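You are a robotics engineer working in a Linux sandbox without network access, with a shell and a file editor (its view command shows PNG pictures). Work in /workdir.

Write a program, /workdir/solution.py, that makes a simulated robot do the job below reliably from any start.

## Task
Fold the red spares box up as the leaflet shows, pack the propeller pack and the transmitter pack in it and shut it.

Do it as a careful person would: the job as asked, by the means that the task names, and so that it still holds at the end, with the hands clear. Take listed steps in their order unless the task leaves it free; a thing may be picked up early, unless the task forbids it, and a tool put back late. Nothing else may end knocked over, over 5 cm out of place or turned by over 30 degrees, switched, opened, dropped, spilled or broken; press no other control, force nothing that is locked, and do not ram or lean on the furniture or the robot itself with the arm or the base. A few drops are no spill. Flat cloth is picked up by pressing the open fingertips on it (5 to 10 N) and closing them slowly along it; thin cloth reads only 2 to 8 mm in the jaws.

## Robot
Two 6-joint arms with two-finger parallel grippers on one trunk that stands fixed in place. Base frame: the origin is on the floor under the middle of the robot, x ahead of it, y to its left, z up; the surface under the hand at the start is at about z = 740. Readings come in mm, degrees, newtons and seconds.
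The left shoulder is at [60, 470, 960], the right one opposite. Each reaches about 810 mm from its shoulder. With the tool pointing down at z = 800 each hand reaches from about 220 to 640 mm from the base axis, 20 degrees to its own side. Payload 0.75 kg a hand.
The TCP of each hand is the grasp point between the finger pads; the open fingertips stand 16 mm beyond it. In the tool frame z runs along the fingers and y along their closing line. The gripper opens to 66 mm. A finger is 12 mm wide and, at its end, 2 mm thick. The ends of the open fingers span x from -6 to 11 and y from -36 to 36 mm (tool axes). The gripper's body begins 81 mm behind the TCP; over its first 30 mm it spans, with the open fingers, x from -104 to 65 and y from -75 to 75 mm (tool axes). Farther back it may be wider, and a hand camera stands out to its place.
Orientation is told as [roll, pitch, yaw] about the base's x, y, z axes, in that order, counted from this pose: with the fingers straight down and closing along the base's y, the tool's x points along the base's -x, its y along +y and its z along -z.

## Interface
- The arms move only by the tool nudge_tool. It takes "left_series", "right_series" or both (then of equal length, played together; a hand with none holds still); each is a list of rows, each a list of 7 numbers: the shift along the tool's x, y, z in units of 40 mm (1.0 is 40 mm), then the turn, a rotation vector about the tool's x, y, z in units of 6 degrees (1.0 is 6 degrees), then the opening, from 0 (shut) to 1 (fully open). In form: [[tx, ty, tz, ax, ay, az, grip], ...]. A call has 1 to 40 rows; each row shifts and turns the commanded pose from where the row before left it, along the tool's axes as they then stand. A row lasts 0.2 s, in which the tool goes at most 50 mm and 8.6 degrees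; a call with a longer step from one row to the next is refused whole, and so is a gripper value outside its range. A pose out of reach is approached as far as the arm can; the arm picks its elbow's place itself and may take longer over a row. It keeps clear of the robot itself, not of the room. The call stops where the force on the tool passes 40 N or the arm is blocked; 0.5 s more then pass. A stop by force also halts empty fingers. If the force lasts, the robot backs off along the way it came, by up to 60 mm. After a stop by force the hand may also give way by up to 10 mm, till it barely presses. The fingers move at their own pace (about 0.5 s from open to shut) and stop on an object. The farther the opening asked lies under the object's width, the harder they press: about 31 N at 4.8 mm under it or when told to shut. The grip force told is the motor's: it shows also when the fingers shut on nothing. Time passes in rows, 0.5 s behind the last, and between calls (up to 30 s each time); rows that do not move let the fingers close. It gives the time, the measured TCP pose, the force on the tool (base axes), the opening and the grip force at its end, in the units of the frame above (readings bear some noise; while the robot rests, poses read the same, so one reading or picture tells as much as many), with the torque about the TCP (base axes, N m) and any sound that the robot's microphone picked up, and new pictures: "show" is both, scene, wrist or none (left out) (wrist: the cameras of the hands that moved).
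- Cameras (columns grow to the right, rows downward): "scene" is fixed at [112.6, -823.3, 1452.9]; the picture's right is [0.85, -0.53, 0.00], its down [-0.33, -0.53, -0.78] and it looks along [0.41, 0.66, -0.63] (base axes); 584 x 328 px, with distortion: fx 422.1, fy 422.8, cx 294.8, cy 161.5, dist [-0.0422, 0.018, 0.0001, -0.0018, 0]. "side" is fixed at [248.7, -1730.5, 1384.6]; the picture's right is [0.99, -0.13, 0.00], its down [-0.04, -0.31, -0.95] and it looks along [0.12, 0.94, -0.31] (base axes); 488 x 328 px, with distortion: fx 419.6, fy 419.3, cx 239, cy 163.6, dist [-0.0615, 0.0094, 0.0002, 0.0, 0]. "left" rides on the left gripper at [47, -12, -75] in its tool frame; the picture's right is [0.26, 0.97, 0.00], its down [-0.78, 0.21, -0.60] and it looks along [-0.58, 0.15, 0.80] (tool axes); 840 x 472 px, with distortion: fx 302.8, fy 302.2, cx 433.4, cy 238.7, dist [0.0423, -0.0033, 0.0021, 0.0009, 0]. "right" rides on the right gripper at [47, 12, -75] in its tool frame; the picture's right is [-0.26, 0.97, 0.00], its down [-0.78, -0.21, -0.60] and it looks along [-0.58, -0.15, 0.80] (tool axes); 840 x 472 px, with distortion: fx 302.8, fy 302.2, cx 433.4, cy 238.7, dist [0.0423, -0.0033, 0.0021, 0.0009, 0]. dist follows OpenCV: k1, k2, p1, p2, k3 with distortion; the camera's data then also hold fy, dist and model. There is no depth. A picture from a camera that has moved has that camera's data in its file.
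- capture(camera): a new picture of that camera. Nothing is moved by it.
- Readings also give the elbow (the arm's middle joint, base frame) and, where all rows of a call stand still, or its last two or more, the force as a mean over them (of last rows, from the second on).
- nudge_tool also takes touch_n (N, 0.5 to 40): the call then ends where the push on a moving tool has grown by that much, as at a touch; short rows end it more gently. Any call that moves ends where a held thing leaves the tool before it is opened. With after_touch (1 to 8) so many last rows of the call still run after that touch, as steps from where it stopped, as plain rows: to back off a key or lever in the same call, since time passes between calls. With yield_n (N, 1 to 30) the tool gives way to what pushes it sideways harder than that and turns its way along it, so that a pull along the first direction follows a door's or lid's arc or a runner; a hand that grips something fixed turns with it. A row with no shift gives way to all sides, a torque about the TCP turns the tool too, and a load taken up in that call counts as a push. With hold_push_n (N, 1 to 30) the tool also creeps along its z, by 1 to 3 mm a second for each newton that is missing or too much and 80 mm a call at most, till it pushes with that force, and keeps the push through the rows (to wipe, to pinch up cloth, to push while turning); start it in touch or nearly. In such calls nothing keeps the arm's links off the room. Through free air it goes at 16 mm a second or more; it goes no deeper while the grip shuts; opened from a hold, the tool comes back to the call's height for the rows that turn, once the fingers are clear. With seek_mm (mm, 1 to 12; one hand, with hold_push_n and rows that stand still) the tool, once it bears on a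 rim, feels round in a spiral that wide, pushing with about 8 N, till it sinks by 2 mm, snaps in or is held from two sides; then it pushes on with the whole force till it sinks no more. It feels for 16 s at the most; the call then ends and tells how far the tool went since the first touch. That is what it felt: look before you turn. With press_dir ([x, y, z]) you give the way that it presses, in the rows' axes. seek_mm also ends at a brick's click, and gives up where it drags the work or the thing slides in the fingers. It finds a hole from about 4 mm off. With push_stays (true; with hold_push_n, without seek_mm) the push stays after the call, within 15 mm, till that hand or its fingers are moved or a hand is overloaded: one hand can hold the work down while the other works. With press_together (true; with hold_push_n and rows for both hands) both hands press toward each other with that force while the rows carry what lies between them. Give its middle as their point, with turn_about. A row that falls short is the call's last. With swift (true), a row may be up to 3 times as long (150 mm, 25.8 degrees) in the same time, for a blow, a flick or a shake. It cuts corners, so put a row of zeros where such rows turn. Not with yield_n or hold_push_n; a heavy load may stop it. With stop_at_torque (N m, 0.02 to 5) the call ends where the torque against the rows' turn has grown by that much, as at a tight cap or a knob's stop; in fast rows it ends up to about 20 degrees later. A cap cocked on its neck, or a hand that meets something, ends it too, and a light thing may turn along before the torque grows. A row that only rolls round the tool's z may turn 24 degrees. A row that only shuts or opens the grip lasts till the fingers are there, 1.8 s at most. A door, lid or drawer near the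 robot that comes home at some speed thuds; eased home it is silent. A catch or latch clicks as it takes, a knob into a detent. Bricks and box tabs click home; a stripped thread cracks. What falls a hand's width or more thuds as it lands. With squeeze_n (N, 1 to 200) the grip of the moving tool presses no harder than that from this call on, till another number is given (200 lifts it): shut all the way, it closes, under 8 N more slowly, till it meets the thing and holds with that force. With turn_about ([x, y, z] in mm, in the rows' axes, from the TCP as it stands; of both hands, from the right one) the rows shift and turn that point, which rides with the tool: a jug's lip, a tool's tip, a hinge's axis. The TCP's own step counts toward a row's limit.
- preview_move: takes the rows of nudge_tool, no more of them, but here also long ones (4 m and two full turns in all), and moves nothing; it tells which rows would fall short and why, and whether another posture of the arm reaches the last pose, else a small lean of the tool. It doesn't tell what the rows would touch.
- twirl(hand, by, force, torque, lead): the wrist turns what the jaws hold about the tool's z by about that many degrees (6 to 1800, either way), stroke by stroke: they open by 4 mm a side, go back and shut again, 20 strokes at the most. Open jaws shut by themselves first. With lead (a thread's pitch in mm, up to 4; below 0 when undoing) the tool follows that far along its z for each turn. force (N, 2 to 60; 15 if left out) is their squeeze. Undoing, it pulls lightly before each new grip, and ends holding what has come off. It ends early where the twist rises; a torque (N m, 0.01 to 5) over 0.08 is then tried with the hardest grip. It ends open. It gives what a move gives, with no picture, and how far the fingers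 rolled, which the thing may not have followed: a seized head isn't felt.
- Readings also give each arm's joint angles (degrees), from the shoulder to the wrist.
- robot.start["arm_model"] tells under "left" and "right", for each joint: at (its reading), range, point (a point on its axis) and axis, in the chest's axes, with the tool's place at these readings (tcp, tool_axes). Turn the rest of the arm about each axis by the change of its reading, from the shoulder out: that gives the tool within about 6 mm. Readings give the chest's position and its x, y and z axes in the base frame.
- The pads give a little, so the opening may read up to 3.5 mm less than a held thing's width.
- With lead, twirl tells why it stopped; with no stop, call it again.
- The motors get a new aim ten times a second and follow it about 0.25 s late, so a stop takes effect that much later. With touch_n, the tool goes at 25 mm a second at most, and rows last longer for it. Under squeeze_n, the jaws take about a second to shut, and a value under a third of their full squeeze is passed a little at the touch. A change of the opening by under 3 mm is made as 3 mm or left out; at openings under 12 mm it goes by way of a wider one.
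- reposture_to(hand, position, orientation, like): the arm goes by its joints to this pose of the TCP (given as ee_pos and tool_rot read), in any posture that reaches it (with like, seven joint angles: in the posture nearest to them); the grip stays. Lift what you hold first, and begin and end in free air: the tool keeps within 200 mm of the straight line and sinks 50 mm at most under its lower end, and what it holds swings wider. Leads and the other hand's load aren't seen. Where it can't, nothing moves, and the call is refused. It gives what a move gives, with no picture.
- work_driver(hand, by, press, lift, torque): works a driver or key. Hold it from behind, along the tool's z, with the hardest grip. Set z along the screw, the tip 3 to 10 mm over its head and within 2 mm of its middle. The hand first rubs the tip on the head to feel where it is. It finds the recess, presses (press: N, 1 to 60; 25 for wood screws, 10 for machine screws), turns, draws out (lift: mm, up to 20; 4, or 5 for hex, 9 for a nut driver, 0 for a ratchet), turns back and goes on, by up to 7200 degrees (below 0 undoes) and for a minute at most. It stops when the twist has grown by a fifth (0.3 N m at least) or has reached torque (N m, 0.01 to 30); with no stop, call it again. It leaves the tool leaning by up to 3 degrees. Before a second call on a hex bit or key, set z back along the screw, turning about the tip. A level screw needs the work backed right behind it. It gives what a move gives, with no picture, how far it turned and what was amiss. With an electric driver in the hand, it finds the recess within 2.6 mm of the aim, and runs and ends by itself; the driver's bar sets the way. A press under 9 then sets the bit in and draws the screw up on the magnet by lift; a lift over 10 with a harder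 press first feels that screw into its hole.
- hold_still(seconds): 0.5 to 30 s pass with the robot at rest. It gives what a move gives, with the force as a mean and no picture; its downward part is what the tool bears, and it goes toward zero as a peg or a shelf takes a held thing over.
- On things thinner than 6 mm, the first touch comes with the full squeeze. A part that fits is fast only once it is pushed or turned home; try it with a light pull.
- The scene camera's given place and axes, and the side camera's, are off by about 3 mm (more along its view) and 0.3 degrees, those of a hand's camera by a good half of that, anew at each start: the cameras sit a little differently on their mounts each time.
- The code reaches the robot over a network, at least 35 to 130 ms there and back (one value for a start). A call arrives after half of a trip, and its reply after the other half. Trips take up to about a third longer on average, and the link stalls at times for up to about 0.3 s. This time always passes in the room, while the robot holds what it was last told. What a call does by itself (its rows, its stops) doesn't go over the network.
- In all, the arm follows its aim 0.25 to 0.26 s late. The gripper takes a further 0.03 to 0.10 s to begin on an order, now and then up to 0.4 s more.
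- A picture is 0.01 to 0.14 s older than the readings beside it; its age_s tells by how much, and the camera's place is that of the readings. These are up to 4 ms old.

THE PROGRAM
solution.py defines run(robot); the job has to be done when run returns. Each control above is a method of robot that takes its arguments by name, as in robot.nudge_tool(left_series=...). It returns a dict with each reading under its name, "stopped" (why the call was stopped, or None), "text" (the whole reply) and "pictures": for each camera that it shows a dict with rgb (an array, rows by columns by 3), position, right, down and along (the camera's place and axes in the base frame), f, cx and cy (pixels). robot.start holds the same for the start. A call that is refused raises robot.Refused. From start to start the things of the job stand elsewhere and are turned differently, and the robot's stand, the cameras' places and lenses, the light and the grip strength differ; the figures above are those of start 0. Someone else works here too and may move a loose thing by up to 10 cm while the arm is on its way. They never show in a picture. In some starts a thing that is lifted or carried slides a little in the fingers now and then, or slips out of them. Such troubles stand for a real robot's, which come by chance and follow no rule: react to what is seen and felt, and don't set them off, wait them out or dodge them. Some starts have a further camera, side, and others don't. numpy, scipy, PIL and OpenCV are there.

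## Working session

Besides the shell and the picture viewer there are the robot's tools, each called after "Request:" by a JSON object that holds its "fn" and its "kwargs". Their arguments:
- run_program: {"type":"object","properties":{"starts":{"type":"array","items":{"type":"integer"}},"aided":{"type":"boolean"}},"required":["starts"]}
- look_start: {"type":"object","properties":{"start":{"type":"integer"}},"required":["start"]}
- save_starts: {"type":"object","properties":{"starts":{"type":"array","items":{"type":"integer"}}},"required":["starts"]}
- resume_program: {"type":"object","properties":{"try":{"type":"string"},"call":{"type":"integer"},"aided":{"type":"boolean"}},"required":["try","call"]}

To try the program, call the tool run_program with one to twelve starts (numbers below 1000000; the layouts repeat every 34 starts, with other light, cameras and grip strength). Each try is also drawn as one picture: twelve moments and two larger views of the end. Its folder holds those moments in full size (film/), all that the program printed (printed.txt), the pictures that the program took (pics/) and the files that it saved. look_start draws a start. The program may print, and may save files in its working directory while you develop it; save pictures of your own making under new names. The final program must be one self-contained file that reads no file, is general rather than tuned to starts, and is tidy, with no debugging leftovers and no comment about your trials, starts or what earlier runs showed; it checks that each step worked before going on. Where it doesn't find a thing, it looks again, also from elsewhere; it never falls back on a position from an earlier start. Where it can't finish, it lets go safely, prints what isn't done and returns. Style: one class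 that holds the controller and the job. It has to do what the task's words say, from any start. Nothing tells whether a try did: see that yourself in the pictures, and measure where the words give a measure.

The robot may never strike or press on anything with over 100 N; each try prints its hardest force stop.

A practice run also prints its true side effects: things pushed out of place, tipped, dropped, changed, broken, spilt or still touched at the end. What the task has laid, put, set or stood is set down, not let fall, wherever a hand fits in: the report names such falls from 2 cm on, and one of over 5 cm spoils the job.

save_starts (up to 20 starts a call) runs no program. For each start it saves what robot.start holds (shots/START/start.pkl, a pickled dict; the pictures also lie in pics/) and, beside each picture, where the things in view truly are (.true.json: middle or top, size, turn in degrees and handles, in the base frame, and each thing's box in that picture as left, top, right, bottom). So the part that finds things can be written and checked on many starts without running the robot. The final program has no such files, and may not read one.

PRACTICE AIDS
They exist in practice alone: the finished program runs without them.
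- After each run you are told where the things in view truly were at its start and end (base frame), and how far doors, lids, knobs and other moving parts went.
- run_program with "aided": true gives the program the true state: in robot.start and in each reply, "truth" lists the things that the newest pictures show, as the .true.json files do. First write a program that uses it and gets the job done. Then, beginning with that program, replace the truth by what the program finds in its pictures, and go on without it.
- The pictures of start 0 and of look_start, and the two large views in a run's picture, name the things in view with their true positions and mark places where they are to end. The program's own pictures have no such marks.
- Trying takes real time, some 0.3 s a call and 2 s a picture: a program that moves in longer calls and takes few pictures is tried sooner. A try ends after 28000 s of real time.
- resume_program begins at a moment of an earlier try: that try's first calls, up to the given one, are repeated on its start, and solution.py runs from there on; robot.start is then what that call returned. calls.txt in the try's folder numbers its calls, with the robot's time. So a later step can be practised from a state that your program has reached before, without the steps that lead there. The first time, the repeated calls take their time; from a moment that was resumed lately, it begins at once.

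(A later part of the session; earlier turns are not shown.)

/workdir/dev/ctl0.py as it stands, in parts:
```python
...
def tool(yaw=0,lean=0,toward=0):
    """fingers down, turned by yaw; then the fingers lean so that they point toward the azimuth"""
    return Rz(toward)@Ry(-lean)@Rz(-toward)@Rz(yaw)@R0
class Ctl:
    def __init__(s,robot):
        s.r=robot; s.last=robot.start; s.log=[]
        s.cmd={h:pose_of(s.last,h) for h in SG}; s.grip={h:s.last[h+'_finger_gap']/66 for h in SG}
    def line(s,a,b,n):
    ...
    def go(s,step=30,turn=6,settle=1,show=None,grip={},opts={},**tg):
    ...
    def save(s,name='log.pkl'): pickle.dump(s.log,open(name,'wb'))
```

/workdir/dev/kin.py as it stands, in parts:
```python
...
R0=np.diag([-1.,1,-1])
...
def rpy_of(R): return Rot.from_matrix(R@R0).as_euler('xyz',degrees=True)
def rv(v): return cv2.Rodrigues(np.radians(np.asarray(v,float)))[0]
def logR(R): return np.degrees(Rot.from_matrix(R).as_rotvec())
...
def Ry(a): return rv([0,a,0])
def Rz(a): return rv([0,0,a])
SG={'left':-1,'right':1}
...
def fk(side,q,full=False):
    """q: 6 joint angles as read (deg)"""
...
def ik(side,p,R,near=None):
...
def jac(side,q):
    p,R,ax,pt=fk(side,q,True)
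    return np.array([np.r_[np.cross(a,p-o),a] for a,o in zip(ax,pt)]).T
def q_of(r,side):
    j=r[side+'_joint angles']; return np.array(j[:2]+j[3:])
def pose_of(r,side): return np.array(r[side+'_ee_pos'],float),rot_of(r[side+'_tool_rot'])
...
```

```bash
cd /workdir; cat > solution.py <<'EOF'
import sys; sys.path.insert(0,'/workdir/dev')
from ctl0 import *
np.set_printoptions(suppress=True,precision=2,linewidth=200)
def run(robot):
    c=Ctl(robot)
    def rep(h,p,R):
        c.last=robot.reposture_to(hand=h,position=[float(v) for v in p],orientation=[float(v) for v in rpy_of(R)]); c.cmd[h]=(np.array(p,float),R)
    rep('left',[350,250,950],tool(-30,10,-50)); rep('right',[350,-150,900],tool(30,10,50))
    q0={h:ik(h,*c.cmd[h]) for h in SG}
    for j in range(6):
        for d in (4,0,-4,0):
            dq=np.zeros(6); dq[j]=d
            r=c.go(settle=1,step=10,turn=1.5,**{h:fk(h,q0[h]+dq) for h in SG})
    for k in range(6):
        dq=np.ones(6)*(3 if k%2 else -3)
        r=c.go(settle=1,step=10,turn=1.5,**{h:fk(h,q0[h]+dq) for h in SG})
    for k in range(4):
        r=robot.hold_still(seconds=3); c.log.append((dict(c.cmd),r))
    r=c.go(settle=1,**{h:fk(h,q0[h]) for h in SG})
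    # look at the right hand
    c.go(left=([360,170,960],tool(-90,50,-90)))
    for yaw,g in ((0,1),(45,1),(90,1),(90,0),(135,0),(180,0),(0,0)):
        c.go(right=([360,-70,950],tool(yaw)),grip={'right':g},settle=3); r=robot.capture(camera='left'); c.log.append((dict(c.cmd),{**c.last,'pictures':r['pictures']}))
    c.save()
EOF
```

```text
(no output)
```

Request:
{"fn": "run_program", "kwargs": {"starts": [17], "aided": true}}

```text
start 17: the program ran to its end; ended at 98 s after 52 calls; force stops 0; side effects: none; picture: runs/006_start17/film.png
truly, at the start (base frame, mm): red spares box middle [361.0, -15.0, 741.0], turned 180.0 degrees; propeller pack middle [392.0, 272.0, 749.0], turned -150.0 degrees; red spares box inside top [361.0, -17.0, 743.0], turned 180.0 degrees; transmitter pack middle [654.0, 157.0, 749.0], turned 97.0 degrees; red spares box right side middle [249.0, -15.0, 741.0], turned to 0.0 degrees (shut 90.0, open 0.0); red spares box right back ear middle [249.0, -122.0, 741.0], turned to 0.0 degrees (shut 90.0, open 0.0); red spares box back wall middle [361.0, -122.0, 741.0], turned to -0.0 degrees (shut 90.0, open 0.0); red spares box right front ear middle [249.0, 93.0, 741.0], turned to -0.0 degrees (shut 90.0, open 0.0); red spares box front wall middle [361.0, 92.0, 741.0], turned to -0.0 degrees (shut 90.0, open 0.0); red spares box right lid wing middle [259.0, -227.0, 741.0], turned to 0.0 degrees (shut 90.0, open 0.0); red spares box lid middle [361.0, -224.0, 741.0], turned to 0.0 degrees (shut 90.0, open 0.0); red spares box wall top middle [361.0, 121.0, 741.0], turned to -0.0 degrees (shut 90.0, open 0.0); red spares box left side middle [473.0, -15.0, 741.0], turned to 0.0 degrees (shut 90.0,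 open 0.0); red spares box left back ear middle [473.0, -122.0, 741.0], turned to 0.0 degrees (shut 90.0, open 0.0); red spares box inner wall middle [361.0, 150.0, 741.0], turned to -0.0 degrees (shut 90.0, open 0.0); red spares box left front ear middle [473.0, 92.0, 741.0], turned to -0.0 degrees (shut 90.0, open 0.0)
truly, at the end (base frame, mm): red spares box middle [361.0, -15.0, 741.0], turned 180.0 degrees; propeller pack middle [392.0, 272.0, 749.0], turned -150.0 degrees; red spares box inside top [361.0, -17.0, 743.0], turned 180.0 degrees; transmitter pack middle [654.0, 157.0, 749.0], turned 97.0 degrees; red spares box back wall middle [361.0, -122.0, 741.0], turned to -0.0 degrees (shut 90.0, open 0.0); red spares box inner wall middle [361.0, 150.0, 741.0], turned to -0.0 degrees (shut 90.0, open 0.0); red spares box wall top middle [361.0, 121.0, 741.0], turned to -0.0 degrees (shut 90.0, open 0.0); red spares box right back ear middle [249.0, -122.0, 741.0], turned to 0.0 degrees (shut 90.0, open 0.0); red spares box left back ear middle [473.0, -122.0, 741.0], turned to 0.0 degrees (shut 90.0, open 0.0); red spares box right side middle [249.0, -15.0, 741.0], turned to 0.0 degrees (shut 90.0, open 0.0); red spares box left side middle [473.0, -15.0, 741.0], turned to 0.0 degrees (shut 90.0, open 0.0); red spares box front wall middle [361.0, 92.0, 741.0], turned to -0.0 degrees (shut 90.0, open 0.0); red spares box lid middle [361.0, -224.0, 741.0], turned to 0.0 degrees (shut 90.0, open 0.0); red spares box left front ear middle [473.0, 92.0, 741.0], turned to -0.0 degrees (shut 90.0, open 0.0); red spares box right front ear middle [249.0, 93.0, 741.0], turned to -0.0 degrees (shut 90.0, open 0.0); red spares box right lid wing middle [259.0,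 -227.0, 741.0], turned to 0.0 degrees (shut 90.0, open 0.0)
truly, parts that move: red spares box right side turns from 90 (shut) to 0 (open) degrees: 0 at the start, 0 to 0 on the way, 0 at the end; red spares box right back ear turns from 90 (shut) to 0 (open) degrees: 0 at the start, 0 to 0 on the way, 0 at the end; red spares box back wall turns from 90 (shut) to 0 (open) degrees: -0 at the start, -0 to -0 on the way, -0 at the end; red spares box right front ear turns from 90 (shut) to 0 (open) degrees: -0 at the start, -0 to -0 on the way, -0 at the end; red spares box front wall turns from 90 (shut) to 0 (open) degrees: -0 at the start, -0 to -0 on the way, -0 at the end; red spares box right lid wing turns from 90 (shut) to 0 (open) degrees: 0 at the start, 0 to 0 on the way, 0 at the end; red spares box lid turns from 90 (shut) to 0 (open) degrees: 0 at the start, 0 to 0 on the way, 0 at the end; red spares box wall top turns from 90 (shut) to 0 (open) degrees: -0 at the start, -0 to -0 on the way, -0 at the end
```

```bash
cd /workdir; python3 - <<'EOF'
import sys; sys.path.insert(0,'dev')
from kin import *
import pickle,glob
np.set_printoptions(suppress=True,precision=2,linewidth=200)
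L=pickle.load(open(sorted(glob.glob('runs/*'))[-1]+'/log.pkl','rb'))
for cmd,r in L[:35]:
    s=''
    for h in SG:
        q=q_of(r,h); qc=ik(h,*cmd[h],q); s+=f'{q-qc} {np.array(r[h+"_contact_force"])}  '
    print(s)
ims=[r['pictures']['left']['rgb'][::-1,::-1,::-1] for cmd,r in L if r.get('pictures')]
ims=[(255*(i/255.)**0.55).astype(np.uint8) for i in ims]
cv2.imwrite('view/a.png',np.vstack([np.hstack([ims[0],ims[2]]),np.hstack([ims[3],ims[4]]),np.hstack([ims[5],ims[6]])]))
EOF
```

```text
[-0.25  2.03 -0.28  0.03  0.32 -0.13] [ 7.3 -4.8  0.1]  [-0.02  2.14 -0.04 -0.02  0.19  0.06] [ 5.7  6.6 -0.3]  
[ 0.45  1.93 -0.18 -0.27  0.02  0.27] [ 6.5 -5.3  0.1]  [ 0.38  2.04 -0.04 -0.12  0.19  0.16] [ 2.2  4.2 -3.6]  
[ 0.25  1.83  0.12 -0.07  0.22 -0.03] [ 3.4 -1.8 -2.7]  [ 0.18  2.04  0.06 -0.12  0.19 -0.14] [ 3.5  3.  -1.6]  
[-0.05  1.83  0.02 -0.17  0.22  0.07] [ 3.9 -2.8 -0.9]  [-0.02  1.94  0.06 -0.12  0.19  0.26] [ 3.2  2.  -2.4]  
[-0.05  0.13  0.12  0.03  0.12  0.07] [-1.5  1.3  1.6]  [-0.02  0.24  0.06  0.08 -0.01 -0.04] [-0.9 -2.3  1.4]  
[ 0.05  1.93  0.12 -0.07  0.12  0.17] [ 2.8 -3.4 -3.2]  [-0.02  2.24  0.06 -0.02  0.09  0.06] [ 5.8  5.1 -2.3]  
[ 0.05  1.83  0.12 -0.17  0.22  0.27] [ 7.  -4.6 -0.8]  [ 0.08  2.24  0.06 -0.02  0.09 -0.04] [ 1.8  3.4 -3.9]  
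[ 0.05  0.23  0.12 -0.07  0.02  0.17] [-2.   0.6  1.9]  [ 0.08  0.24  0.06 -0.12  0.09  0.16] [-0.9 -0.3  2.1]  
[-0.05  0.23 -0.18  0.03  0.02 -0.03] [ 2.2 -1.2  3.5]  [ 0.08  0.34 -0.34  0.08  0.09 -0.04] [0.2 0.2 3. ]  
[ 0.05  0.23  0.62 -0.07  0.32  0.17] [-7.1  3.9 -2.7]  [ 0.08  0.54  0.26  0.08  0.19 -0.14] [-6.8 -6.9 -1. ]  
[-0.05  0.33  0.72  0.03  0.12 -0.03] [-5.6  3.9 -2.5]  [-0.02  0.54  0.46  0.08  0.29 -0.14] [-6.4 -7.9 -1.6]  
[-0.05  0.33 -0.38  0.03  0.12 -0.03] [ 1.4 -2.1  4.7]  [-0.12  0.54 -0.24  0.28  0.09 -0.44] [1.  2.2 3.3]  
[-0.05  0.43 -0.28 -0.27  0.12 -0.03] [ 2.  -0.7  3.7]  [-0.12  0.54 -0.04 -0.22 -0.01 -0.34] [-0.1 -0.4  1.3]  
[-0.05  0.43 -0.18  0.33  0.12 -0.03] [ 0.5 -0.9  1.5]  [-0.12  0.64 -0.04  0.38  0.09 -0.34] [-1.  -1.3  0.4]  
[-0.05  0.43 -0.08  0.23  0.12 -0.03] [ 0.2 -0.2  1.2]  [ 0.08  0.64 -0.04  0.08  0.19  0.16] [ 0.3 -0.4  2.1]  
[-0.05  0.43 -0.08 -0.27  0.22 -0.03] [ 0.3 -0.4  1.9]  [ 0.08  0.64 -0.04 -0.02  0.09 -0.04] [1.9 2.5 2.2]  
[ 0.05  0.43 -0.08 -0.27 -0.18 -0.03] [ 1.  -1.1  0.8]  [ 0.08  0.64  0.06 -0.02 -0.01 -0.14] [-0.5  0.2  0.9]  
[ 0.05  0.43 -0.08 -0.07  0.72 -0.03] [ 0.9 -0.4  2.2]  [-0.02  0.64  0.06  0.18  0.39 -0.34] [0.4 0.6 1.6]  
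[-0.05  0.53  0.02  0.13  0.32 -0.33] [ 2.7 -1.7  2.7]  [-0.02  0.64  0.06 -0.02  0.29 -0.34] [0.  0.1 2. ]  
[-0.05  0.53  0.02  0.13 -0.18 -0.33] [-1.4  0.4 -0.2]  [-0.02  0.64  0.16  0.08 -0.31 -0.34] [ 0.6 -0.2  0.5]  
[ 0.05  0.53  0.02 -0.07  0.12 -0.33] [-1.4  0.3  0.3]  [-0.02  0.64  0.16  0.08 -0.11 -0.44] [-0.7 -0.5  0.2]  
[-0.05  0.53  0.02  0.13  0.22 -0.03] [-2.3  1.3 -0.1]  [-0.02  0.64  0.16  0.08 -0.11  0.16] [-2.  -1.2  0.4]  
[ 0.05  0.53  0.02 -0.17  0.22  0.27] [-4.   1.3 -1.7]  [-0.02  0.64  0.16 -0.02  0.09  0.56] [-1.2 -1.7  0.4]  
[ 0.05  0.53  0.02 -0.07  0.22 -0.43] [-1.6  0.9  0.5]  [-0.02  0.64  0.16 -0.02  0.09  0.06] [1.5 0.8 1.7]  
[ 0.05  2.13  0.52  0.33  0.42 -0.13] [ 1.4 -1.9 -4.2]  [0.18 2.04 0.86 0.18 0.29 0.06] [-0.7 -0.2 -3.5]  
[ 0.15 -0.07 -0.28 -0.37 -0.18  0.17] [ 0.6 -1.7  2.4]  [-0.22  0.44 -0.24  0.08 -0.31 -0.64] [2.8 1.2 1.8]  
[0.15 1.93 0.42 0.13 0.32 0.07] [ 1.7 -1.8 -3.3]  [-0.02  2.14  0.86  0.38  0.29 -0.44] [-0.8 -0.2 -3.9]  
[-0.05  0.13 -0.28 -0.27 -0.28 -0.43] [ 2.8 -1.2  2.5]  [-0.32  0.34 -0.44  0.18  0.19 -0.34] [1.7 0.5 1.3]  
[-0.15  1.93  0.82  0.33  0.32 -0.33] [ 0.  -0.1 -3.7]  [0.18 2.14 0.56 0.08 0.59 0.06] [ 1.3  1.9 -3.1]  
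[-0.15  0.23 -0.38 -0.17 -0.18 -0.43] [ 0.2 -1.2  3. ]  [-0.22  0.34 -0.54  0.18  0.19 -0.34] [0.6 0.3 2.2]  
[-0.15  0.33 -0.18 -0.17 -0.18 -0.43] [ 0.4 -0.2  2. ]  [-0.22  0.34 -0.34  0.18  0.29 -0.34] [0.8 0.  2.8]  
[-0.05  0.33 -0.08 -0.17 -0.08 -0.43] [0.1 0.9 1.3]  [-0.12  0.44 -0.24  0.18  0.29 -0.34] [0.9 1.4 2.1]  
[-0.05  0.33 -0.08 -0.07 -0.08 -0.43] [-0.1  0.9  1. ]  [-0.12  0.44 -0.14  0.18  0.29 -0.34] [0.8 0.2 2.1]  
[-0.05  0.43  0.02 -0.07 -0.08 -0.43] [-0.2  0.8  1.4]  [-0.12  0.54 -0.04  0.18  0.29 -0.34] [-0.5 -0.5  1.8]  
[ 0.15  2.03  0.32 -0.07  0.52  0.17] [ 0.1 -0.1 -4.9]  [-0.02  2.14  0.66  0.38  0.19 -0.44] [ 1.1  1.  -3.4]  
```

View /workdir/view/a.png

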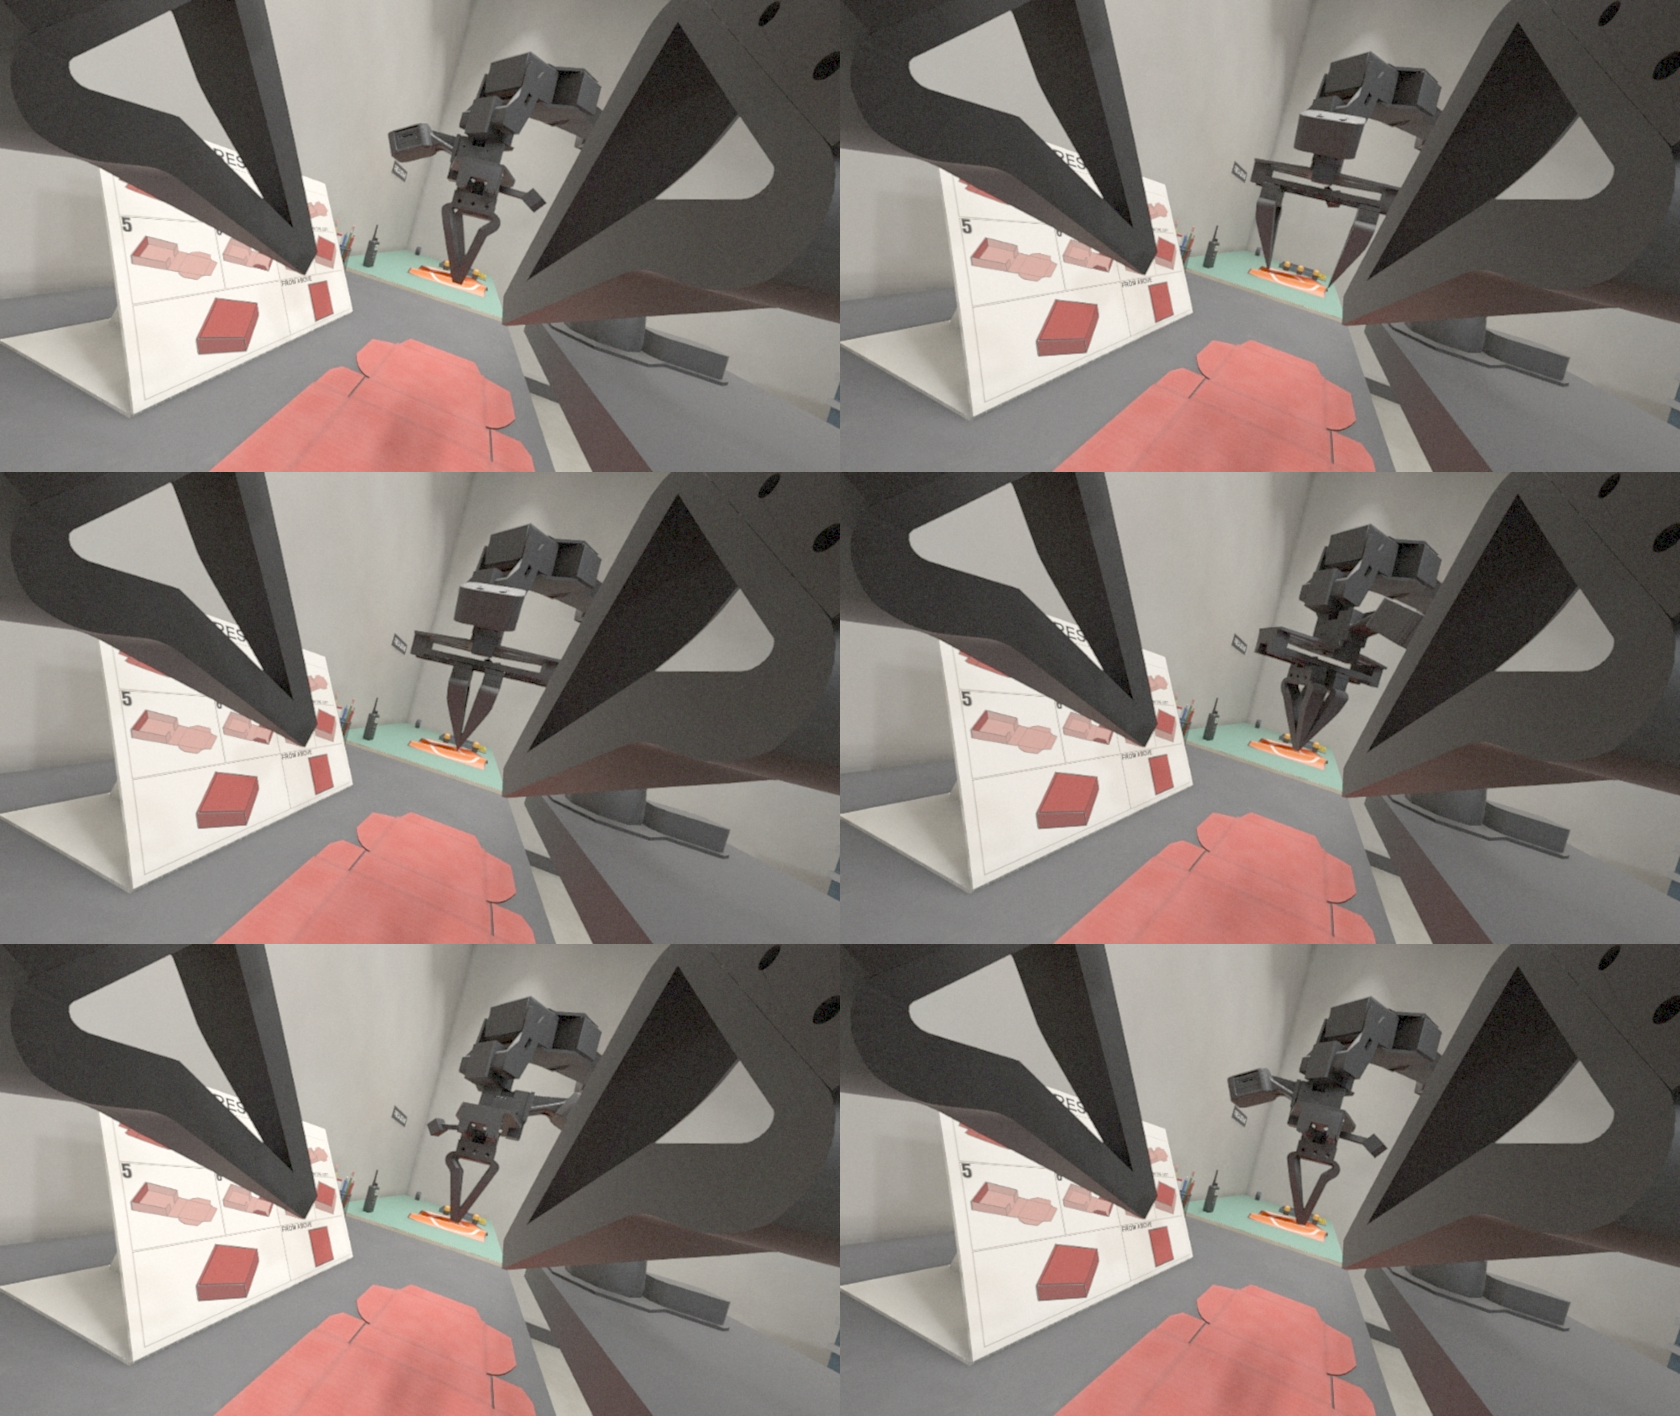

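```bash
cd /workdir; cat > /tmp/k.py <<'EOF'
import sys; sys.path.insert(0,'dev')
from kin import *
import pickle,glob
from scipy.optimize import least_squares
np.set_printoptions(suppress=True,precision=2,linewidth=200)
L=pickle.load(open('runs/006_start17/log.pkl','rb'))[:35]
for h in SG:
    D=[]
    for cmd,r in L:
        q=ik(h,*pose_of(r,h),q_of(r,h)); qc=ik(h,*cmd[h],q); J=jac(h,q); J[:3]/=1000
        D.append((qc-q,J,np.array(r[h+'_contact_force']),np.array(r[h+'_torque'])))
    def f(x):
        o=[]
        for dq,J,F,T in D:
            tau=np.exp(x[:6])*np.radians(dq+x[6:12])
            Fh=-np.linalg.pinv(J[:3].T)@tau
            o.append(Fh-F)
        return np.r_[np.concatenate(o),(x[:6]-np.log([60,120,120,15,20,10]))*1,x[6:]*.5]
    s=least_squares(f,np.r_[np.log([60,120,120,15,20,10]),np.zeros(6)])
    print(h,np.exp(s.x[:6]),s.x[6:],np.std(s.fun))
    print(np.array([d[0] for d in D])[25:30])
EOF
python3 /tmp/k.py
cat > dev/ctl.py <<'EOF'
import numpy as np, pickle
from kin import *
np.set_printoptions(suppress=True,precision=1,linewidth=200)
PLAY=np.array([.15,.88,.5,.22,.25,.25]); STIFF=np.array([60,120,120,15,20,10.])
def tool(yaw=0,lean=0,toward=0):
    return Rz(toward)@Ry(-lean)@Rz(-toward)@Rz(yaw)@R0
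class Arm:
    def __init__(s,h,r):
        s.h=h; s.off=np.zeros(6); s.bias=np.zeros(6); s.cmd=pose_of(r,h); s.grip=r[h+'_finger_gap']; s.read(r); s.qd=s.q.copy(); s.e=np.zeros(6); s.F=np.zeros(3)
    def read(s,r):
        s.q=ik(s.h,*pose_of(r,s.h),q_of(r,s.h)); s.gap=r[s.h+'_finger_gap']; s.force=np.array(r[s.h+'_contact_force'])
    def pose(s): return fk(s.h,s.q+s.off)
    def aim(s): return fk(s.h,s.qd+s.off)
    def row(s,p,R,grip,F):
        q=ik(s.h,p,R,s.qd+s.off)
        if q is None: raise RuntimeError(f'unreachable {s.h} {p}')
        q=q-s.off; d=q-s.qd
        w=np.clip(np.abs(d)/0.04,0,1); s.e=s.e*(1-w)+w*np.sign(d)*PLAY; s.qd=q
        P,Q=fk(s.h,q+s.e+s.bias+np.degrees(jac(s.h,q)[:3].T@F/1000/STIFF)); p0,R0_=s.cmd; s.cmd=(P,Q); s.grip=grip; s.F=np.array(F,float)
        return [*map(float,R0_.T@(P-p0)/40),*map(float,logR(R0_.T@Q)/6),float(grip/66)]
class Ctl:
    def __init__(s,robot):
        s.r=robot; s.last=robot.start; s.log=[]; s.arm={h:Arm(h,s.last) for h in SG}; s.T={}; s.take(s.last); s.n=0
    def take(s,r):
        s.last=r
        for a in s.arm.values(): a.read(r)
        for t in r.get('truth',[]): s.T[t['name'].replace('red spares ','').replace('box ','')]=t
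    def go(s,step=25,turn=5,settle=1,show=None,free=False,opts={},**tg):
        """tg: hand -> list of waypoints dict(p,R,g,F)"""
        tg={h:(w if isinstance(w,list) else [w]) for h,w in tg.items()}
        cur={h:dict(zip('pR',s.arm[h].aim()),g=s.arm[h].grip,F=s.arm[h].F) for h in tg}
        rows={h:[] for h in tg}
        for k in range(max(map(len,tg.values()))):
            nxt={h:{**cur[h],**(tg[h][k] if k<len(tg[h]) else {})} for h in tg}
            n=1
            for h in tg:
                a,b=cur[h],nxt[h]; b['p']=np.array(b['p'],float); b['F']=np.array(b['F'],float)
                n=max(n,np.linalg.norm(a['p']-b['p'])/step,np.linalg.norm(logR(a['R'].T@b['R']))/turn,np.linalg.norm(a['F']-b['F'])/4,b.pop('n',1))
            n=int(np.ceil(n))
            for h in tg:
                a,b=cur[h],nxt[h]; w=logR(a['R'].T@b['R'])
                for t in np.arange(1,n+1)/n:
                    rows[h].append(s.arm[h].row(a['p']+(b['p']-a['p'])*t,a['R']@rv(w*t),a['g']+(b['g']-a['g'])*t,a['F']+(b['F']-a['F'])*t))
            cur=nxt
        for h in tg: rows[h]+=[[0]*6+[rows[h][-1][6]]]*settle
        N=len(rows[h])
        for k in range(0,N,40):
            a={h+'_series':rows[h][k:k+40] for h in tg}
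            if show and k+40>=N: a['show']=show
            r=s.r.nudge_tool(**a,**opts); s.take(r); s.n+=1
            if r['stopped']: print('STOP',r['stopped']); break
        if free:
            for h in tg: a=s.arm[h]; a.bias+=0.8*(a.qd-a.q)
        s.log.append((None,r)); return r
    def snap(s,*cams):
        for c in cams:
            r=s.r.capture(camera=c); s.n+=1
            for t in r.get('truth',[]): s.T[t['name'].replace('red spares ','').replace('box ','')]=t
    def err(s,h): a=s.arm[h]; return a.pose()[0]-a.aim()[0]
    def state(s):
        now={t['name'].replace('red spares ','').replace('box ',''):t for t in s.last.get('truth',[])}; b=s.T['box']
        ab=lambda n:''.join(w[0] for w in n.split())+('p' if 'flap' in n else '')
        return f"box {b['centre']} {b['yaw']} t{b['tilt']} "+' '.join(f"{ab(n)}={t['now']:.0f}" for n,t in sorted(now.items()) if 'now' in t and abs(t['now'])>.9)
    def say(s,tag,*hs):
        txt=' '.join(f"{h[0]}:{s.arm[h].pose()[0]} e{s.err(h)} F{s.arm[h].force} g{s.arm[h].gap}" for h in hs)
        snd=[f'{k}={v}' for k,v in s.last.items() if 'sound' in k or 'hear' in k]
        print(s.n,tag,txt,s.state(),*snd)
EOF
cat > solution.py <<'EOF'
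import sys; sys.path.insert(0,'/workdir/dev')
from ctl import *
def run(robot):
    c=Ctl(robot)
    c.arm['right'].off=np.array([0.18,0.7,-1.05,-1.22,1.43,1.84]); c.arm['left'].off=np.array([-1.3,-0.81,0.9,3.93,-0.41,2.3])
    def at(tip,R,**k): return dict(p=np.array(tip,float)-R@[2.5,0,16],R=R,**k)
    RL=tool(0,25,-90); RR=tool(90,30,20); RR=Rz(0)@tool(90,25,0)
    c.go(left=at([385,70,830],RL,g=0),right=at([240,-40,900],RR,g=0),free=True); c.say('a','left','right')
    c.go(left=at([385,70,770],RL),right=at([212,-40,780],RR),free=True); c.say('b','left','right')
    c.go(left=at([385,70,750],RL),right=at([212,-40,750],RR),free=True,step=8); c.say('c','left','right')
    c.go(left=[at([385,70,743],RL),dict(F=[0,0,-8])],right=[at([212,-40,740],RR),dict(F=[0,0,-2])],step=4,show='both'); c.say('down','left','right')
    for x in (218,222,226,229):
        c.go(right=at([x,-40,740],RR),step=2); c.say('in','left','right')
    c.go(right=dict(F=[0,0,0]),show='wrist'); c.say('in','right')
    for a in (5,10,20,30,45,60):
        r=46; A=np.radians(a)
        c.go(right=at([274.5-r*np.cos(A)-0*np.sin(A),-40,740+r*np.sin(A)],RR),step=3,show='both' if a in(10,45) else None); c.say(f'arc{a}','right')
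    for x in (262,274,286,298,310):
        c.go(right=at([x,-40,775],RR),step=4); c.say(f'push{x}','right')
        c.go(right=at([235,-40,775],RR),step=10,settle=3); c.say(f'  back',)
    robot.hold_still(seconds=20); c.go(right={},show='both'); c.say('later')
EOF
```

```text
left [ 51.72  78.98 213.78  22.28  12.89  10.  ] [-0.27  0.7   0.27  0.96 -0.19  0.  ] 1.4778721295902781
[[-0.11  0.1   0.25  0.31  0.16 -0.14]
 [-0.19 -1.85 -0.54 -0.03 -0.28 -0.2 ]
 [ 0.1   0.03  0.09  0.29  0.34  0.39]
 [ 0.21 -1.8  -0.92 -0.29 -0.24  0.33]
 [ 0.15 -0.11  0.23  0.16  0.27  0.4 ]]
right [ 68.21  89.54 159.22  17.89  48.88  10.  ] [-0.02  0.81  0.39  0.38 -0.42  0.  ] 1.5058101231881247
[[ 0.25 -0.24  0.05 -0.07  0.42  0.6 ]
 [ 0.04 -2.04 -0.98 -0.43 -0.24  0.41]
 [ 0.26 -0.28  0.31 -0.06 -0.08  0.18]
 [-0.2  -2.05 -0.64 -0.03 -0.53 -0.15]
 [ 0.21 -0.19  0.32 -0.13 -0.06  0.27]]
```

Request:
{"fn": "run_program", "kwargs": {"starts": [17], "aided": true}}

```text
start 17: the program ran to its end; ended at 72 s after 27 calls; force stops 0; side effects: kit box front is still touched; picture: runs/007_start17/film.png
truly, at the start (base frame, mm): red spares box middle [361.0, -15.0, 741.0], turned 180.0 degrees; propeller pack middle [392.0, 272.0, 749.0], turned -150.0 degrees; red spares box inside top [361.0, -17.0, 743.0], turned 180.0 degrees; transmitter pack middle [654.0, 157.0, 749.0], turned 97.0 degrees; red spares box right side middle [249.0, -15.0, 741.0], turned to 0.0 degrees (shut 90.0, open 0.0); red spares box right back ear middle [249.0, -122.0, 741.0], turned to 0.0 degrees (shut 90.0, open 0.0); red spares box back wall middle [361.0, -122.0, 741.0], turned to -0.0 degrees (shut 90.0, open 0.0); red spares box right front ear middle [249.0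, 93.0, 741.0], turned to -0.0 degrees (shut 90.0, open 0.0); red spares box front wall middle [361.0, 92.0, 741.0], turned to -0.0 degrees (shut 90.0, open 0.0); red spares box right lid wing middle [259.0, -227.0, 741.0], turned to 0.0 degrees (shut 90.0, open 0.0); red spares box lid middle [361.0, -224.0, 741.0], turned to 0.0 degrees (shut 90.0, open 0.0); red spares box wall top middle [361.0, 121.0, 741.0], turned to -0.0 degrees (shut 90.0, open 0.0); red spares box left side middle [473.0, -15.0, 741.0], turned to 0.0 degrees (shut 90.0, open 0.0); red spares box left back ear middle [473.0, -122.0, 741.0], turned to 0.0 degrees (shut 90.0, open 0.0); red spares box inner wall middle [361.0, 150.0, 741.0], turned to -0.0 degrees (shut 90.0, open 0.0); red spares box left front ear middle [473.0, 92.0, 741.0], turned to -0.0 degrees (shut 90.0, open 0.0)
truly, at the end (base frame, mm): red spares box middle [361.0, -15.0, 741.0], turned 180.0 degrees; propeller pack middle [392.0, 272.0, 749.0], turned -150.0 degrees; red spares box inside top [361.0, -17.0, 743.0], turned 180.0 degrees; transmitter pack middle [654.0, 157.0, 749.0], turned 97.0 degrees; red spares box front wall middle [361.0, 92.0, 741.0], turned to 0.0 degrees (shut 90.0, open 0.0); red spares box wall top middle [361.0, 121.0, 741.0], turned to 0.0 degrees (shut 90.0, open 0.0); red spares box inner wall middle [361.0, 150.0, 741.0], turned to -0.0 degrees (shut 90.0, open 0.0); red spares box left front ear middle [473.0, 92.0, 741.0], turned to 0.0 degrees (shut 90.0, open 0.0); red spares box right side middle [249.0, -15.0, 742.0], turned to 0.0 degrees (shut 90.0, open 0.0); red spares box left side middle [473.0, -15.0, 741.0], turned to 0.0 degrees (shut 90.0, open 0.0); red spares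 box right front ear middle [249.0, 93.0, 741.0], turned to 0.0 degrees (shut 90.0, open 0.0); red spares box right back ear middle [249.0, -122.0, 742.0], turned to -0.0 degrees (shut 90.0, open 0.0); red spares box back wall middle [361.0, -122.0, 742.0], turned to -0.0 degrees (shut 90.0, open 0.0); red spares box left back ear middle [473.0, -122.0, 742.0], turned to -0.0 degrees (shut 90.0, open 0.0); red spares box right lid wing middle [259.0, -228.0, 742.0], turned to -0.0 degrees (shut 90.0, open 0.0); red spares box lid middle [361.0, -224.0, 741.0], turned to 0.0 degrees (shut 90.0, open 0.0)
truly, parts that move: red spares box right side turns from 90 (shut) to 0 (open) degrees: 0 at the start, 0 to 0 on the way, 0 at the end; red spares box right back ear turns from 90 (shut) to 0 (open) degrees: 0 at the start, 0 to 0 on the way, -0 at the end; red spares box back wall turns from 90 (shut) to 0 (open) degrees: -0 at the start, -0 to -0 on the way, -0 at the end; red spares box right front ear turns from 90 (shut) to 0 (open) degrees: -0 at the start, -0 to -0 on the way, 0 at the end; red spares box front wall turns from 90 (shut) to 0 (open) degrees: -0 at the start, -0 to -0 on the way, 0 at the end; red spares box right lid wing turns from 90 (shut) to 0 (open) degrees: 0 at the start, 0 to 0 on the way, -0 at the end; red spares box lid turns from 90 (shut) to 0 (open) degrees: 0 at the start, 0 to 0 on the way, 0 at the end; red spares box wall top turns from 90 (shut) to 0 (open) degrees: -0 at the start, -0 to -0 on the way, 0 at the end
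. ] g0.0 r:[210.9 -37.5 817.4] e[ 5.6 -0.  52.9] F[0.1 2.8 3.3] g0.0 box [361.0, -15.0, 741.0] 180.0 t0 
4 down l:[388.4  78.2 764.8] e[0.9 1.4 7.3] F[ 1.3 -0.9  3.6] g0.0 r:[210.8 -37.6 817.2] e[ 5.5 -0.1 62.7] F[0.3 1.1 2.9] g0.0 box [361.0, -15.0, 741.0] 180.0 t0 
5 in l:[388.4  78.3 764.3] e[0.9 1.5 6.8] F[ 0.4 -0.5  3.2] g0.0 r:[217.  -40.1 816.7] e[ 5.8 -2.6 62.2] F[-1.7 -6.9  1.2] g0.0 box [361.0, -15.0, 741.0] 180.0 t0 
6 in l:[388.1  78.3 764.1] e[0.6 1.5 6.6] F[0.4 0.3 2.6] g0.0 r:[220.3 -41.2 816.1] e[ 5.1 -3.7 61.6] F[-1.5 -7.9  1.7] g0.0 box [361.0, -15.0, 741.0] 180.0 t0 
7 in l:[388.   78.4 763.8] e[0.5 1.6 6.3] F[0.6 0.1 3. ] g0.0 r:[224.4 -41.5 816.3] e[ 5.2 -4.  61.8] F[-2.2 -7.9  1.1] g0.0 box [361.0, -15.0, 741.0] 180.0 t0 
8 in l:[388.1  78.8 763.4] e[0.6 2.  5.9] F[-0.5  0.8  2.3] g0.0 r:[227.5 -41.6 816.5] e[ 5.3 -4.1 62. ] F[-2.7 -8.7  2. ] g0.0 box [361.0, -15.0, 741.0] 180.0 t0 
9 in r:[228.1 -38.2 818.6] e[ 5.9 -0.7 64.1] F[-1.  -8.4  1.7] g0.0 box [361.0, -15.0, 741.0] 180.0 t0 
10 arc5 r:[227.4 -41.  819.4] e[ 5.5 -3.5 60.9] F[ 0.8  0.2 -4.4] g0.0 box [361.0, -15.0, 741.0] 180.0 t0 
11 arc10 r:[227.8 -41.4 822.7] e[ 5.4 -3.9 60.2] F[-0.5 -0.8 -4.4] g0.0 box [361.0, -15.0, 741.0] 180.0 t0 
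12 arc20 r:[231.5 -35.9 832.3] e[ 7.   1.6 62.1] F[-0.5 -0.9 -4. ] g0.0 box [361.0, -15.0, 741.0] 180.0 t0 
13 arc30 r:[234.7 -32.2 840.5] e[ 6.8  5.3 63. ] F[-0.9 -2.1 -5.2] g0.0 box [361.0, -15.0, 741.0] 180.0 t0 
14 arc45 r:[241.1 -30.4 850.4] e[ 5.9  7.1 63.4] F[-1.1 -1.7 -4.2] g0.0 box [361.0, -15.0, 741.0] 180.0 t0 
15 arc60 r:[252.2 -29.  857.7] e[ 7.4  8.5 63.3] F[ 0.   0.  -3.6] g0.0 box [361.0, -15.0, 741.0] 180.0 t0 
16 push262 r:[262.6 -29.3 856.3] e[ 7.3  8.2 66.8] F[-1.4  0.2  2.5] g0.0 box [361.0, -15.0, 741.0] 180.0 t0 
17   back  box [361.0, -15.0, 741.0] 180.0 t0 
18 push274 r:[272.4 -33.2 855. ] e[ 5.2  4.3 65.5] F[-3.5 -8.   0.8] g0.0 box [361.0, -15.0, 741.0] 180.0 t0 
19   back  box [361.0, -15.0, 741.0] 180.0 t0 
20 push286 r:[284.5 -32.2 854.8] e[ 5.2  5.3 65.3] F[-3.6 -8.2  1. ] g0.0 box [361.0, -15.0, 741.0] 180.0 t0 
21   back  box [361.0, -15.0, 741.0] 180.0 t0 
22 push298 r:[295.7 -32.3 854.8] e[ 4.5  5.2 65.3] F[-3.8 -9.2  0.7] g0.0 box [361.0, -15.0, 741.0] 180.0 t0 
23   back  box [361.0, -15.0, 741.0] 180.0 t0 
24 push310 r:[307.4 -32.4 854.8] e[ 4.1  5.1 65.3] F[-3.7 -9.1  0.5] g0.0 box [361.0, -15.0, 741.0] 180.0 t0 
25   back  box [361.0, -15.0, 741.0] 180.0 t0 
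26 later  box [361.0, -15.0, 741.0] 180.0 t0
```

```bash
cd /workdir; head -4 runs/007_start17/printed.txt | cut -c1-250; ls runs/007_start17/pics runs/007_start17/film | tr '\n' ' '
```

```text
1 a l:[387.2  77.7 842.8] e[-0.3  0.9 -1.7] F[-5.8  6.9  1.7] g0.0 r:[234.1 -38.6 911.7] e[ 0.9 -1.1 -2.8] F[ 1.6 11.2 -0.2] g0.0 box [361.0, -15.0, 741.0] 180.0 t0 
2 b l:[385.7  76.  783.8] e[-1.8 -0.8 -0.7] F[ 2.6 -3.1  3.5] g0.0 r:[210.9 -37.5 818.1] e[ 5.6 -0.  23.6] F[0.4 2.6 4.1] g0.0 box [361.0, -15.0, 741.0] 180.0 t0 
3 c l:[385.9  77.5 777.3] e[-1.6  0.7 12.8] F[-1.1  0.   3. ] g0.0 r:[210.9 -37.5 817.4] e[ 5.6 -0.  52.9] F[0.1 2.8 3.3] g0.0 box [361.0, -15.0, 741.0] 180.0 t0 
4 down l:[388.4  78.2 764.8] e[0.9 1.4 7.3] F[ 1.3 -0.9  3.6] g0.0 r:[210.8 -37.6 817.2] e[ 5.5 -0.1 62.7] F[0.3 1.1 2.9] g0.0 box [361.0, -15.0, 741.0] 180.0 t0 
runs/007_start17/film: 00_0s.png 01_6s.png 02_8s.png 03_13s.png 04_16s.png 05_21s.png 06_34s.png 07_40s.png 08_47s.png 09_71s.png 10_72s.png 11_72s.png  runs/007_start17/pics: 000_left.json 000_left.png 000_right.json 000_right.png 000_scene.json 000_scene.png 000_side.json 000_side.png 005_left.json 005_left.png 005_right.json 005_right.png 005_scene.json 005_scene.png 011_right.json 011_right.png 013_right.json 013_right.png 013_scene.json 013_scene.png 016_right.json 016_right.png 016_scene.json 016_scene.png 034_right.json 034_right.png 034_scene.json 034_scene.png 
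```

View /workdir/runs/007_start17/film.png

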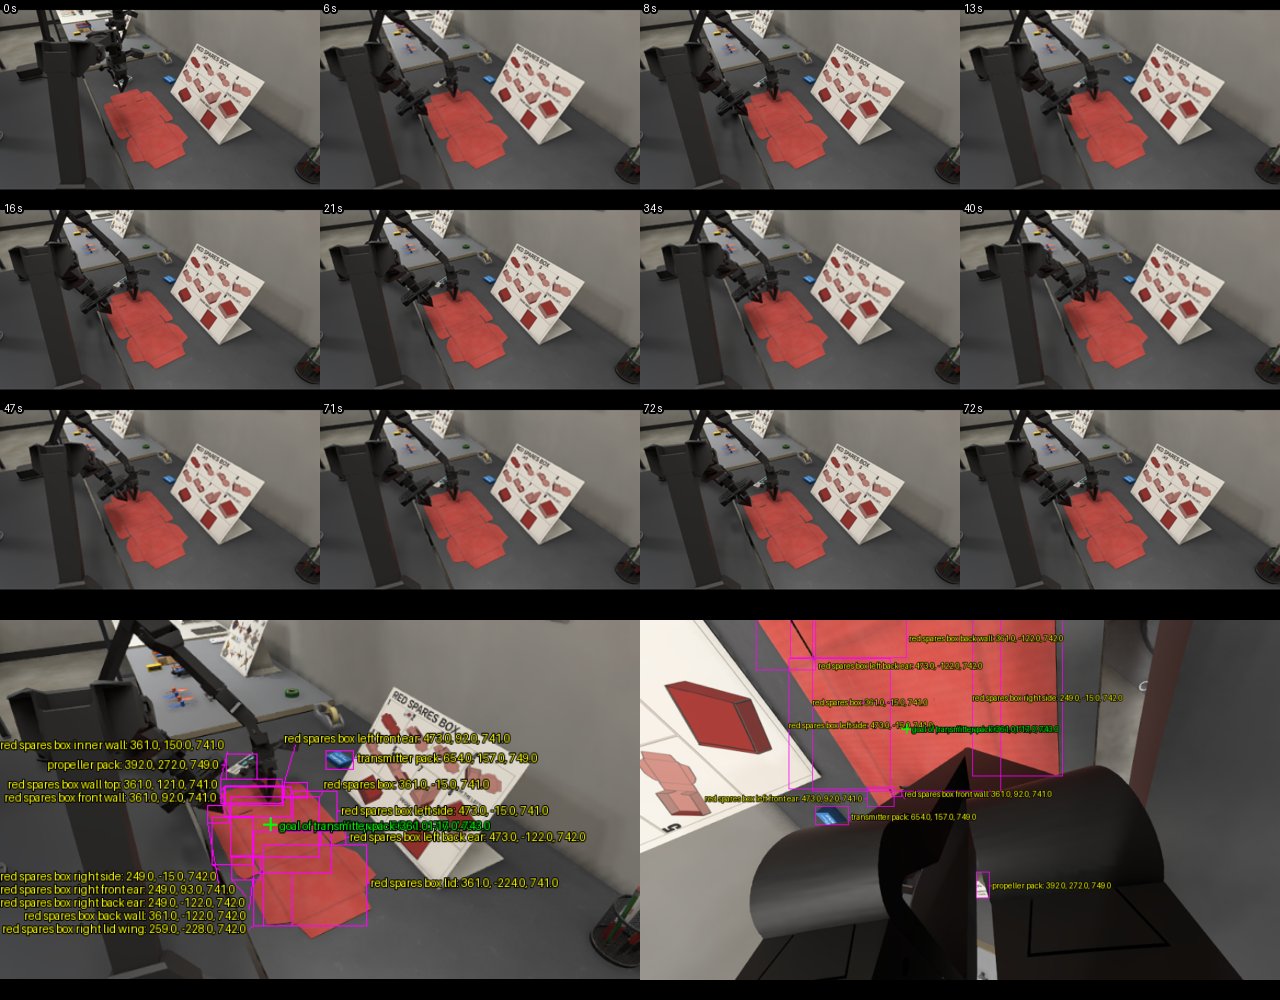

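```bash
cd /workdir; cat > solution.py <<'EOF'
import sys; sys.path.insert(0,'/workdir/dev')
from ctl import *
def run(robot):
    c=Ctl(robot); out=open('o.txt','w')
    def pv(h,ps):
        p,R=c.arm[h].cmd; rows=[]
        for P,Q in ps:
            P=np.array(P,float); rows.append([*map(float,R.T@(P-p)/40),*map(float,logR(R.T@Q)/6),0.]); p,R=P,Q
        return robot.preview_move(**{h+'_series':rows})['text']
    c.go(left=dict(p=[350,330,1000],R=tool(),g=0),right=dict(p=[300,-100,950],R=tool(),g=0),free=True)
    for yaw in (0,90):
        for x in (100,160,180,200,220,240,260,280):
            print(yaw,x,pv('right',[([x,-100,950],tool(yaw)),([x,-100,700],tool(yaw))])[:230],file=out)
    for z in (760,800,840,880,900):
        print('in',z,pv('right',[([350,-100,z],tool(90)),([100,-100,z],tool(90))])[:230],file=out)
    c.go(left=dict(p=[380,60,800],R=tool(),g=0),right=dict(p=[380,-250,900],R=tool(),g=0),free=True)
    for yaw in (0,90,-90):
        for lean in (0,20,40):
            print('hh',yaw,lean,pv('right',[([380,-250,800],tool(yaw,lean,90)),([380,60,800],tool(yaw,lean,90))])[:230],file=out)
    c.go(right=dict(p=[380,-250,800],R=tool(),g=0),free=True)
    r=c.go(right=dict(p=[380,0,800],R=tool(),g=0),step=10); print(r['text'],file=out)
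EOF
```

```text
(no output)
```

Request:
{"fn": "run_program", "kwargs": {"starts": [17], "aided": true}}

```text
start 17: the program ran to its end; ended at 14 s after 34 calls; force stops 1, the hardest at 40 N; side effects: none; picture: runs/008_start17/film.png
truly, at the start (base frame, mm): red spares box middle [361.0, -15.0, 741.0], turned 180.0 degrees; propeller pack middle [392.0, 272.0, 749.0], turned -150.0 degrees; red spares box inside top [361.0, -17.0, 743.0], turned 180.0 degrees; transmitter pack middle [654.0, 157.0, 749.0], turned 97.0 degrees; red spares box right side middle [249.0, -15.0, 741.0], turned to 0.0 degrees (shut 90.0, open 0.0); red spares box right back ear middle [249.0, -122.0, 741.0], turned to 0.0 degrees (shut 90.0, open 0.0); red spares box back wall middle [361.0, -122.0, 741.0], turned to -0.0 degrees (shut 90.0, open 0.0); red spares box right front ear middle [249.0, 93.0, 741.0], turned to -0.0 degrees (shut 90.0, open 0.0); red spares box front wall middle [361.0, 92.0, 741.0], turned to -0.0 degrees (shut 90.0, open 0.0); red spares box right lid wing middle [259.0, -227.0, 741.0], turned to 0.0 degrees (shut 90.0, open 0.0); red spares box lid middle [361.0, -224.0, 741.0], turned to 0.0 degrees (shut 90.0, open 0.0); red spares box wall top middle [361.0, 121.0, 741.0], turned to -0.0 degrees (shut 90.0, open 0.0); red spares box left side middle [473.0, -15.0, 741.0], turned to 0.0 degrees (shut 90.0, open 0.0); red spares box left back ear middle [473.0, -122.0, 741.0], turned to 0.0 degrees (shut 90.0, open 0.0); red spares box inner wall middle [361.0, 150.0, 741.0], turned to -0.0 degrees (shut 90.0, open 0.0); red spares box left front ear middle [473.0, 92.0, 741.0], turned to -0.0 degrees (shut 90.0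, open 0.0)
truly, at the end (base frame, mm): red spares box middle [361.0, -15.0, 741.0], turned 180.0 degrees; propeller pack middle [392.0, 272.0, 749.0], turned -150.0 degrees; red spares box inside top [361.0, -17.0, 743.0], turned 180.0 degrees; transmitter pack middle [654.0, 157.0, 749.0], turned 97.0 degrees; red spares box front wall middle [361.0, 92.0, 741.0], turned to -0.0 degrees (shut 90.0, open 0.0); red spares box wall top middle [361.0, 121.0, 741.0], turned to -0.0 degrees (shut 90.0, open 0.0); red spares box back wall middle [361.0, -122.0, 741.0], turned to -0.0 degrees (shut 90.0, open 0.0); red spares box left front ear middle [473.0, 92.0, 741.0], turned to -0.0 degrees (shut 90.0, open 0.0); red spares box inner wall middle [361.0, 150.0, 741.0], turned to -0.0 degrees (shut 90.0, open 0.0); red spares box left back ear middle [473.0, -122.0, 741.0], turned to 0.0 degrees (shut 90.0, open 0.0); red spares box left side middle [473.0, -15.0, 741.0], turned to 0.0 degrees (shut 90.0, open 0.0); red spares box right front ear middle [249.0, 93.0, 741.0], turned to -0.0 degrees (shut 90.0, open 0.0); red spares box lid middle [361.0, -224.0, 741.0], turned to 0.0 degrees (shut 90.0, open 0.0); red spares box right back ear middle [249.0, -122.0, 741.0], turned to 0.0 degrees (shut 90.0, open 0.0); red spares box right side middle [249.0, -15.0, 741.0], turned to 0.0 degrees (shut 90.0, open 0.0); red spares box left lid wing middle [462.0, -228.0, 741.0], turned to 0.0 degrees (shut 90.0, open 0.0)
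truly, parts that move: red spares box right side turns from 90 (shut) to 0 (open) degrees: 0 at the start, 0 to 0 on the way, 0 at the end; red spares box right back ear turns from 90 (shut) to 0 (open) degrees: 0 at the start, 0 to 0 on the way, 0 at the end; red spares box back wall turns from 90 (shut) to 0 (open) degrees: -0 at the start, -0 to -0 on the way, -0 at the end; red spares box right front ear turns from 90 (shut) to 0 (open) degrees: -0 at the start, -0 to -0 on the way, -0 at the end; red spares box front wall turns from 90 (shut) to 0 (open) degrees: -0 at the start, -0 to -0 on the way, -0 at the end; red spares box right lid wing turns from 90 (shut) to 0 (open) degrees: 0 at the start, 0 to 0 on the way, 0 at the end; red spares box lid turns from 90 (shut) to 0 (open) degrees: 0 at the start, 0 to 0 on the way, 0 at the end; red spares box wall top turns from 90 (shut) to 0 (open) degrees: -0 at the start, -0 to -0 on the way, -0 at the end
STOP stopped in row 24 (right hand): the force on the tool passed its limit at 40 N (the readings are from after the stop) (hand on the other arm); the commanded pose is now the measured one
```

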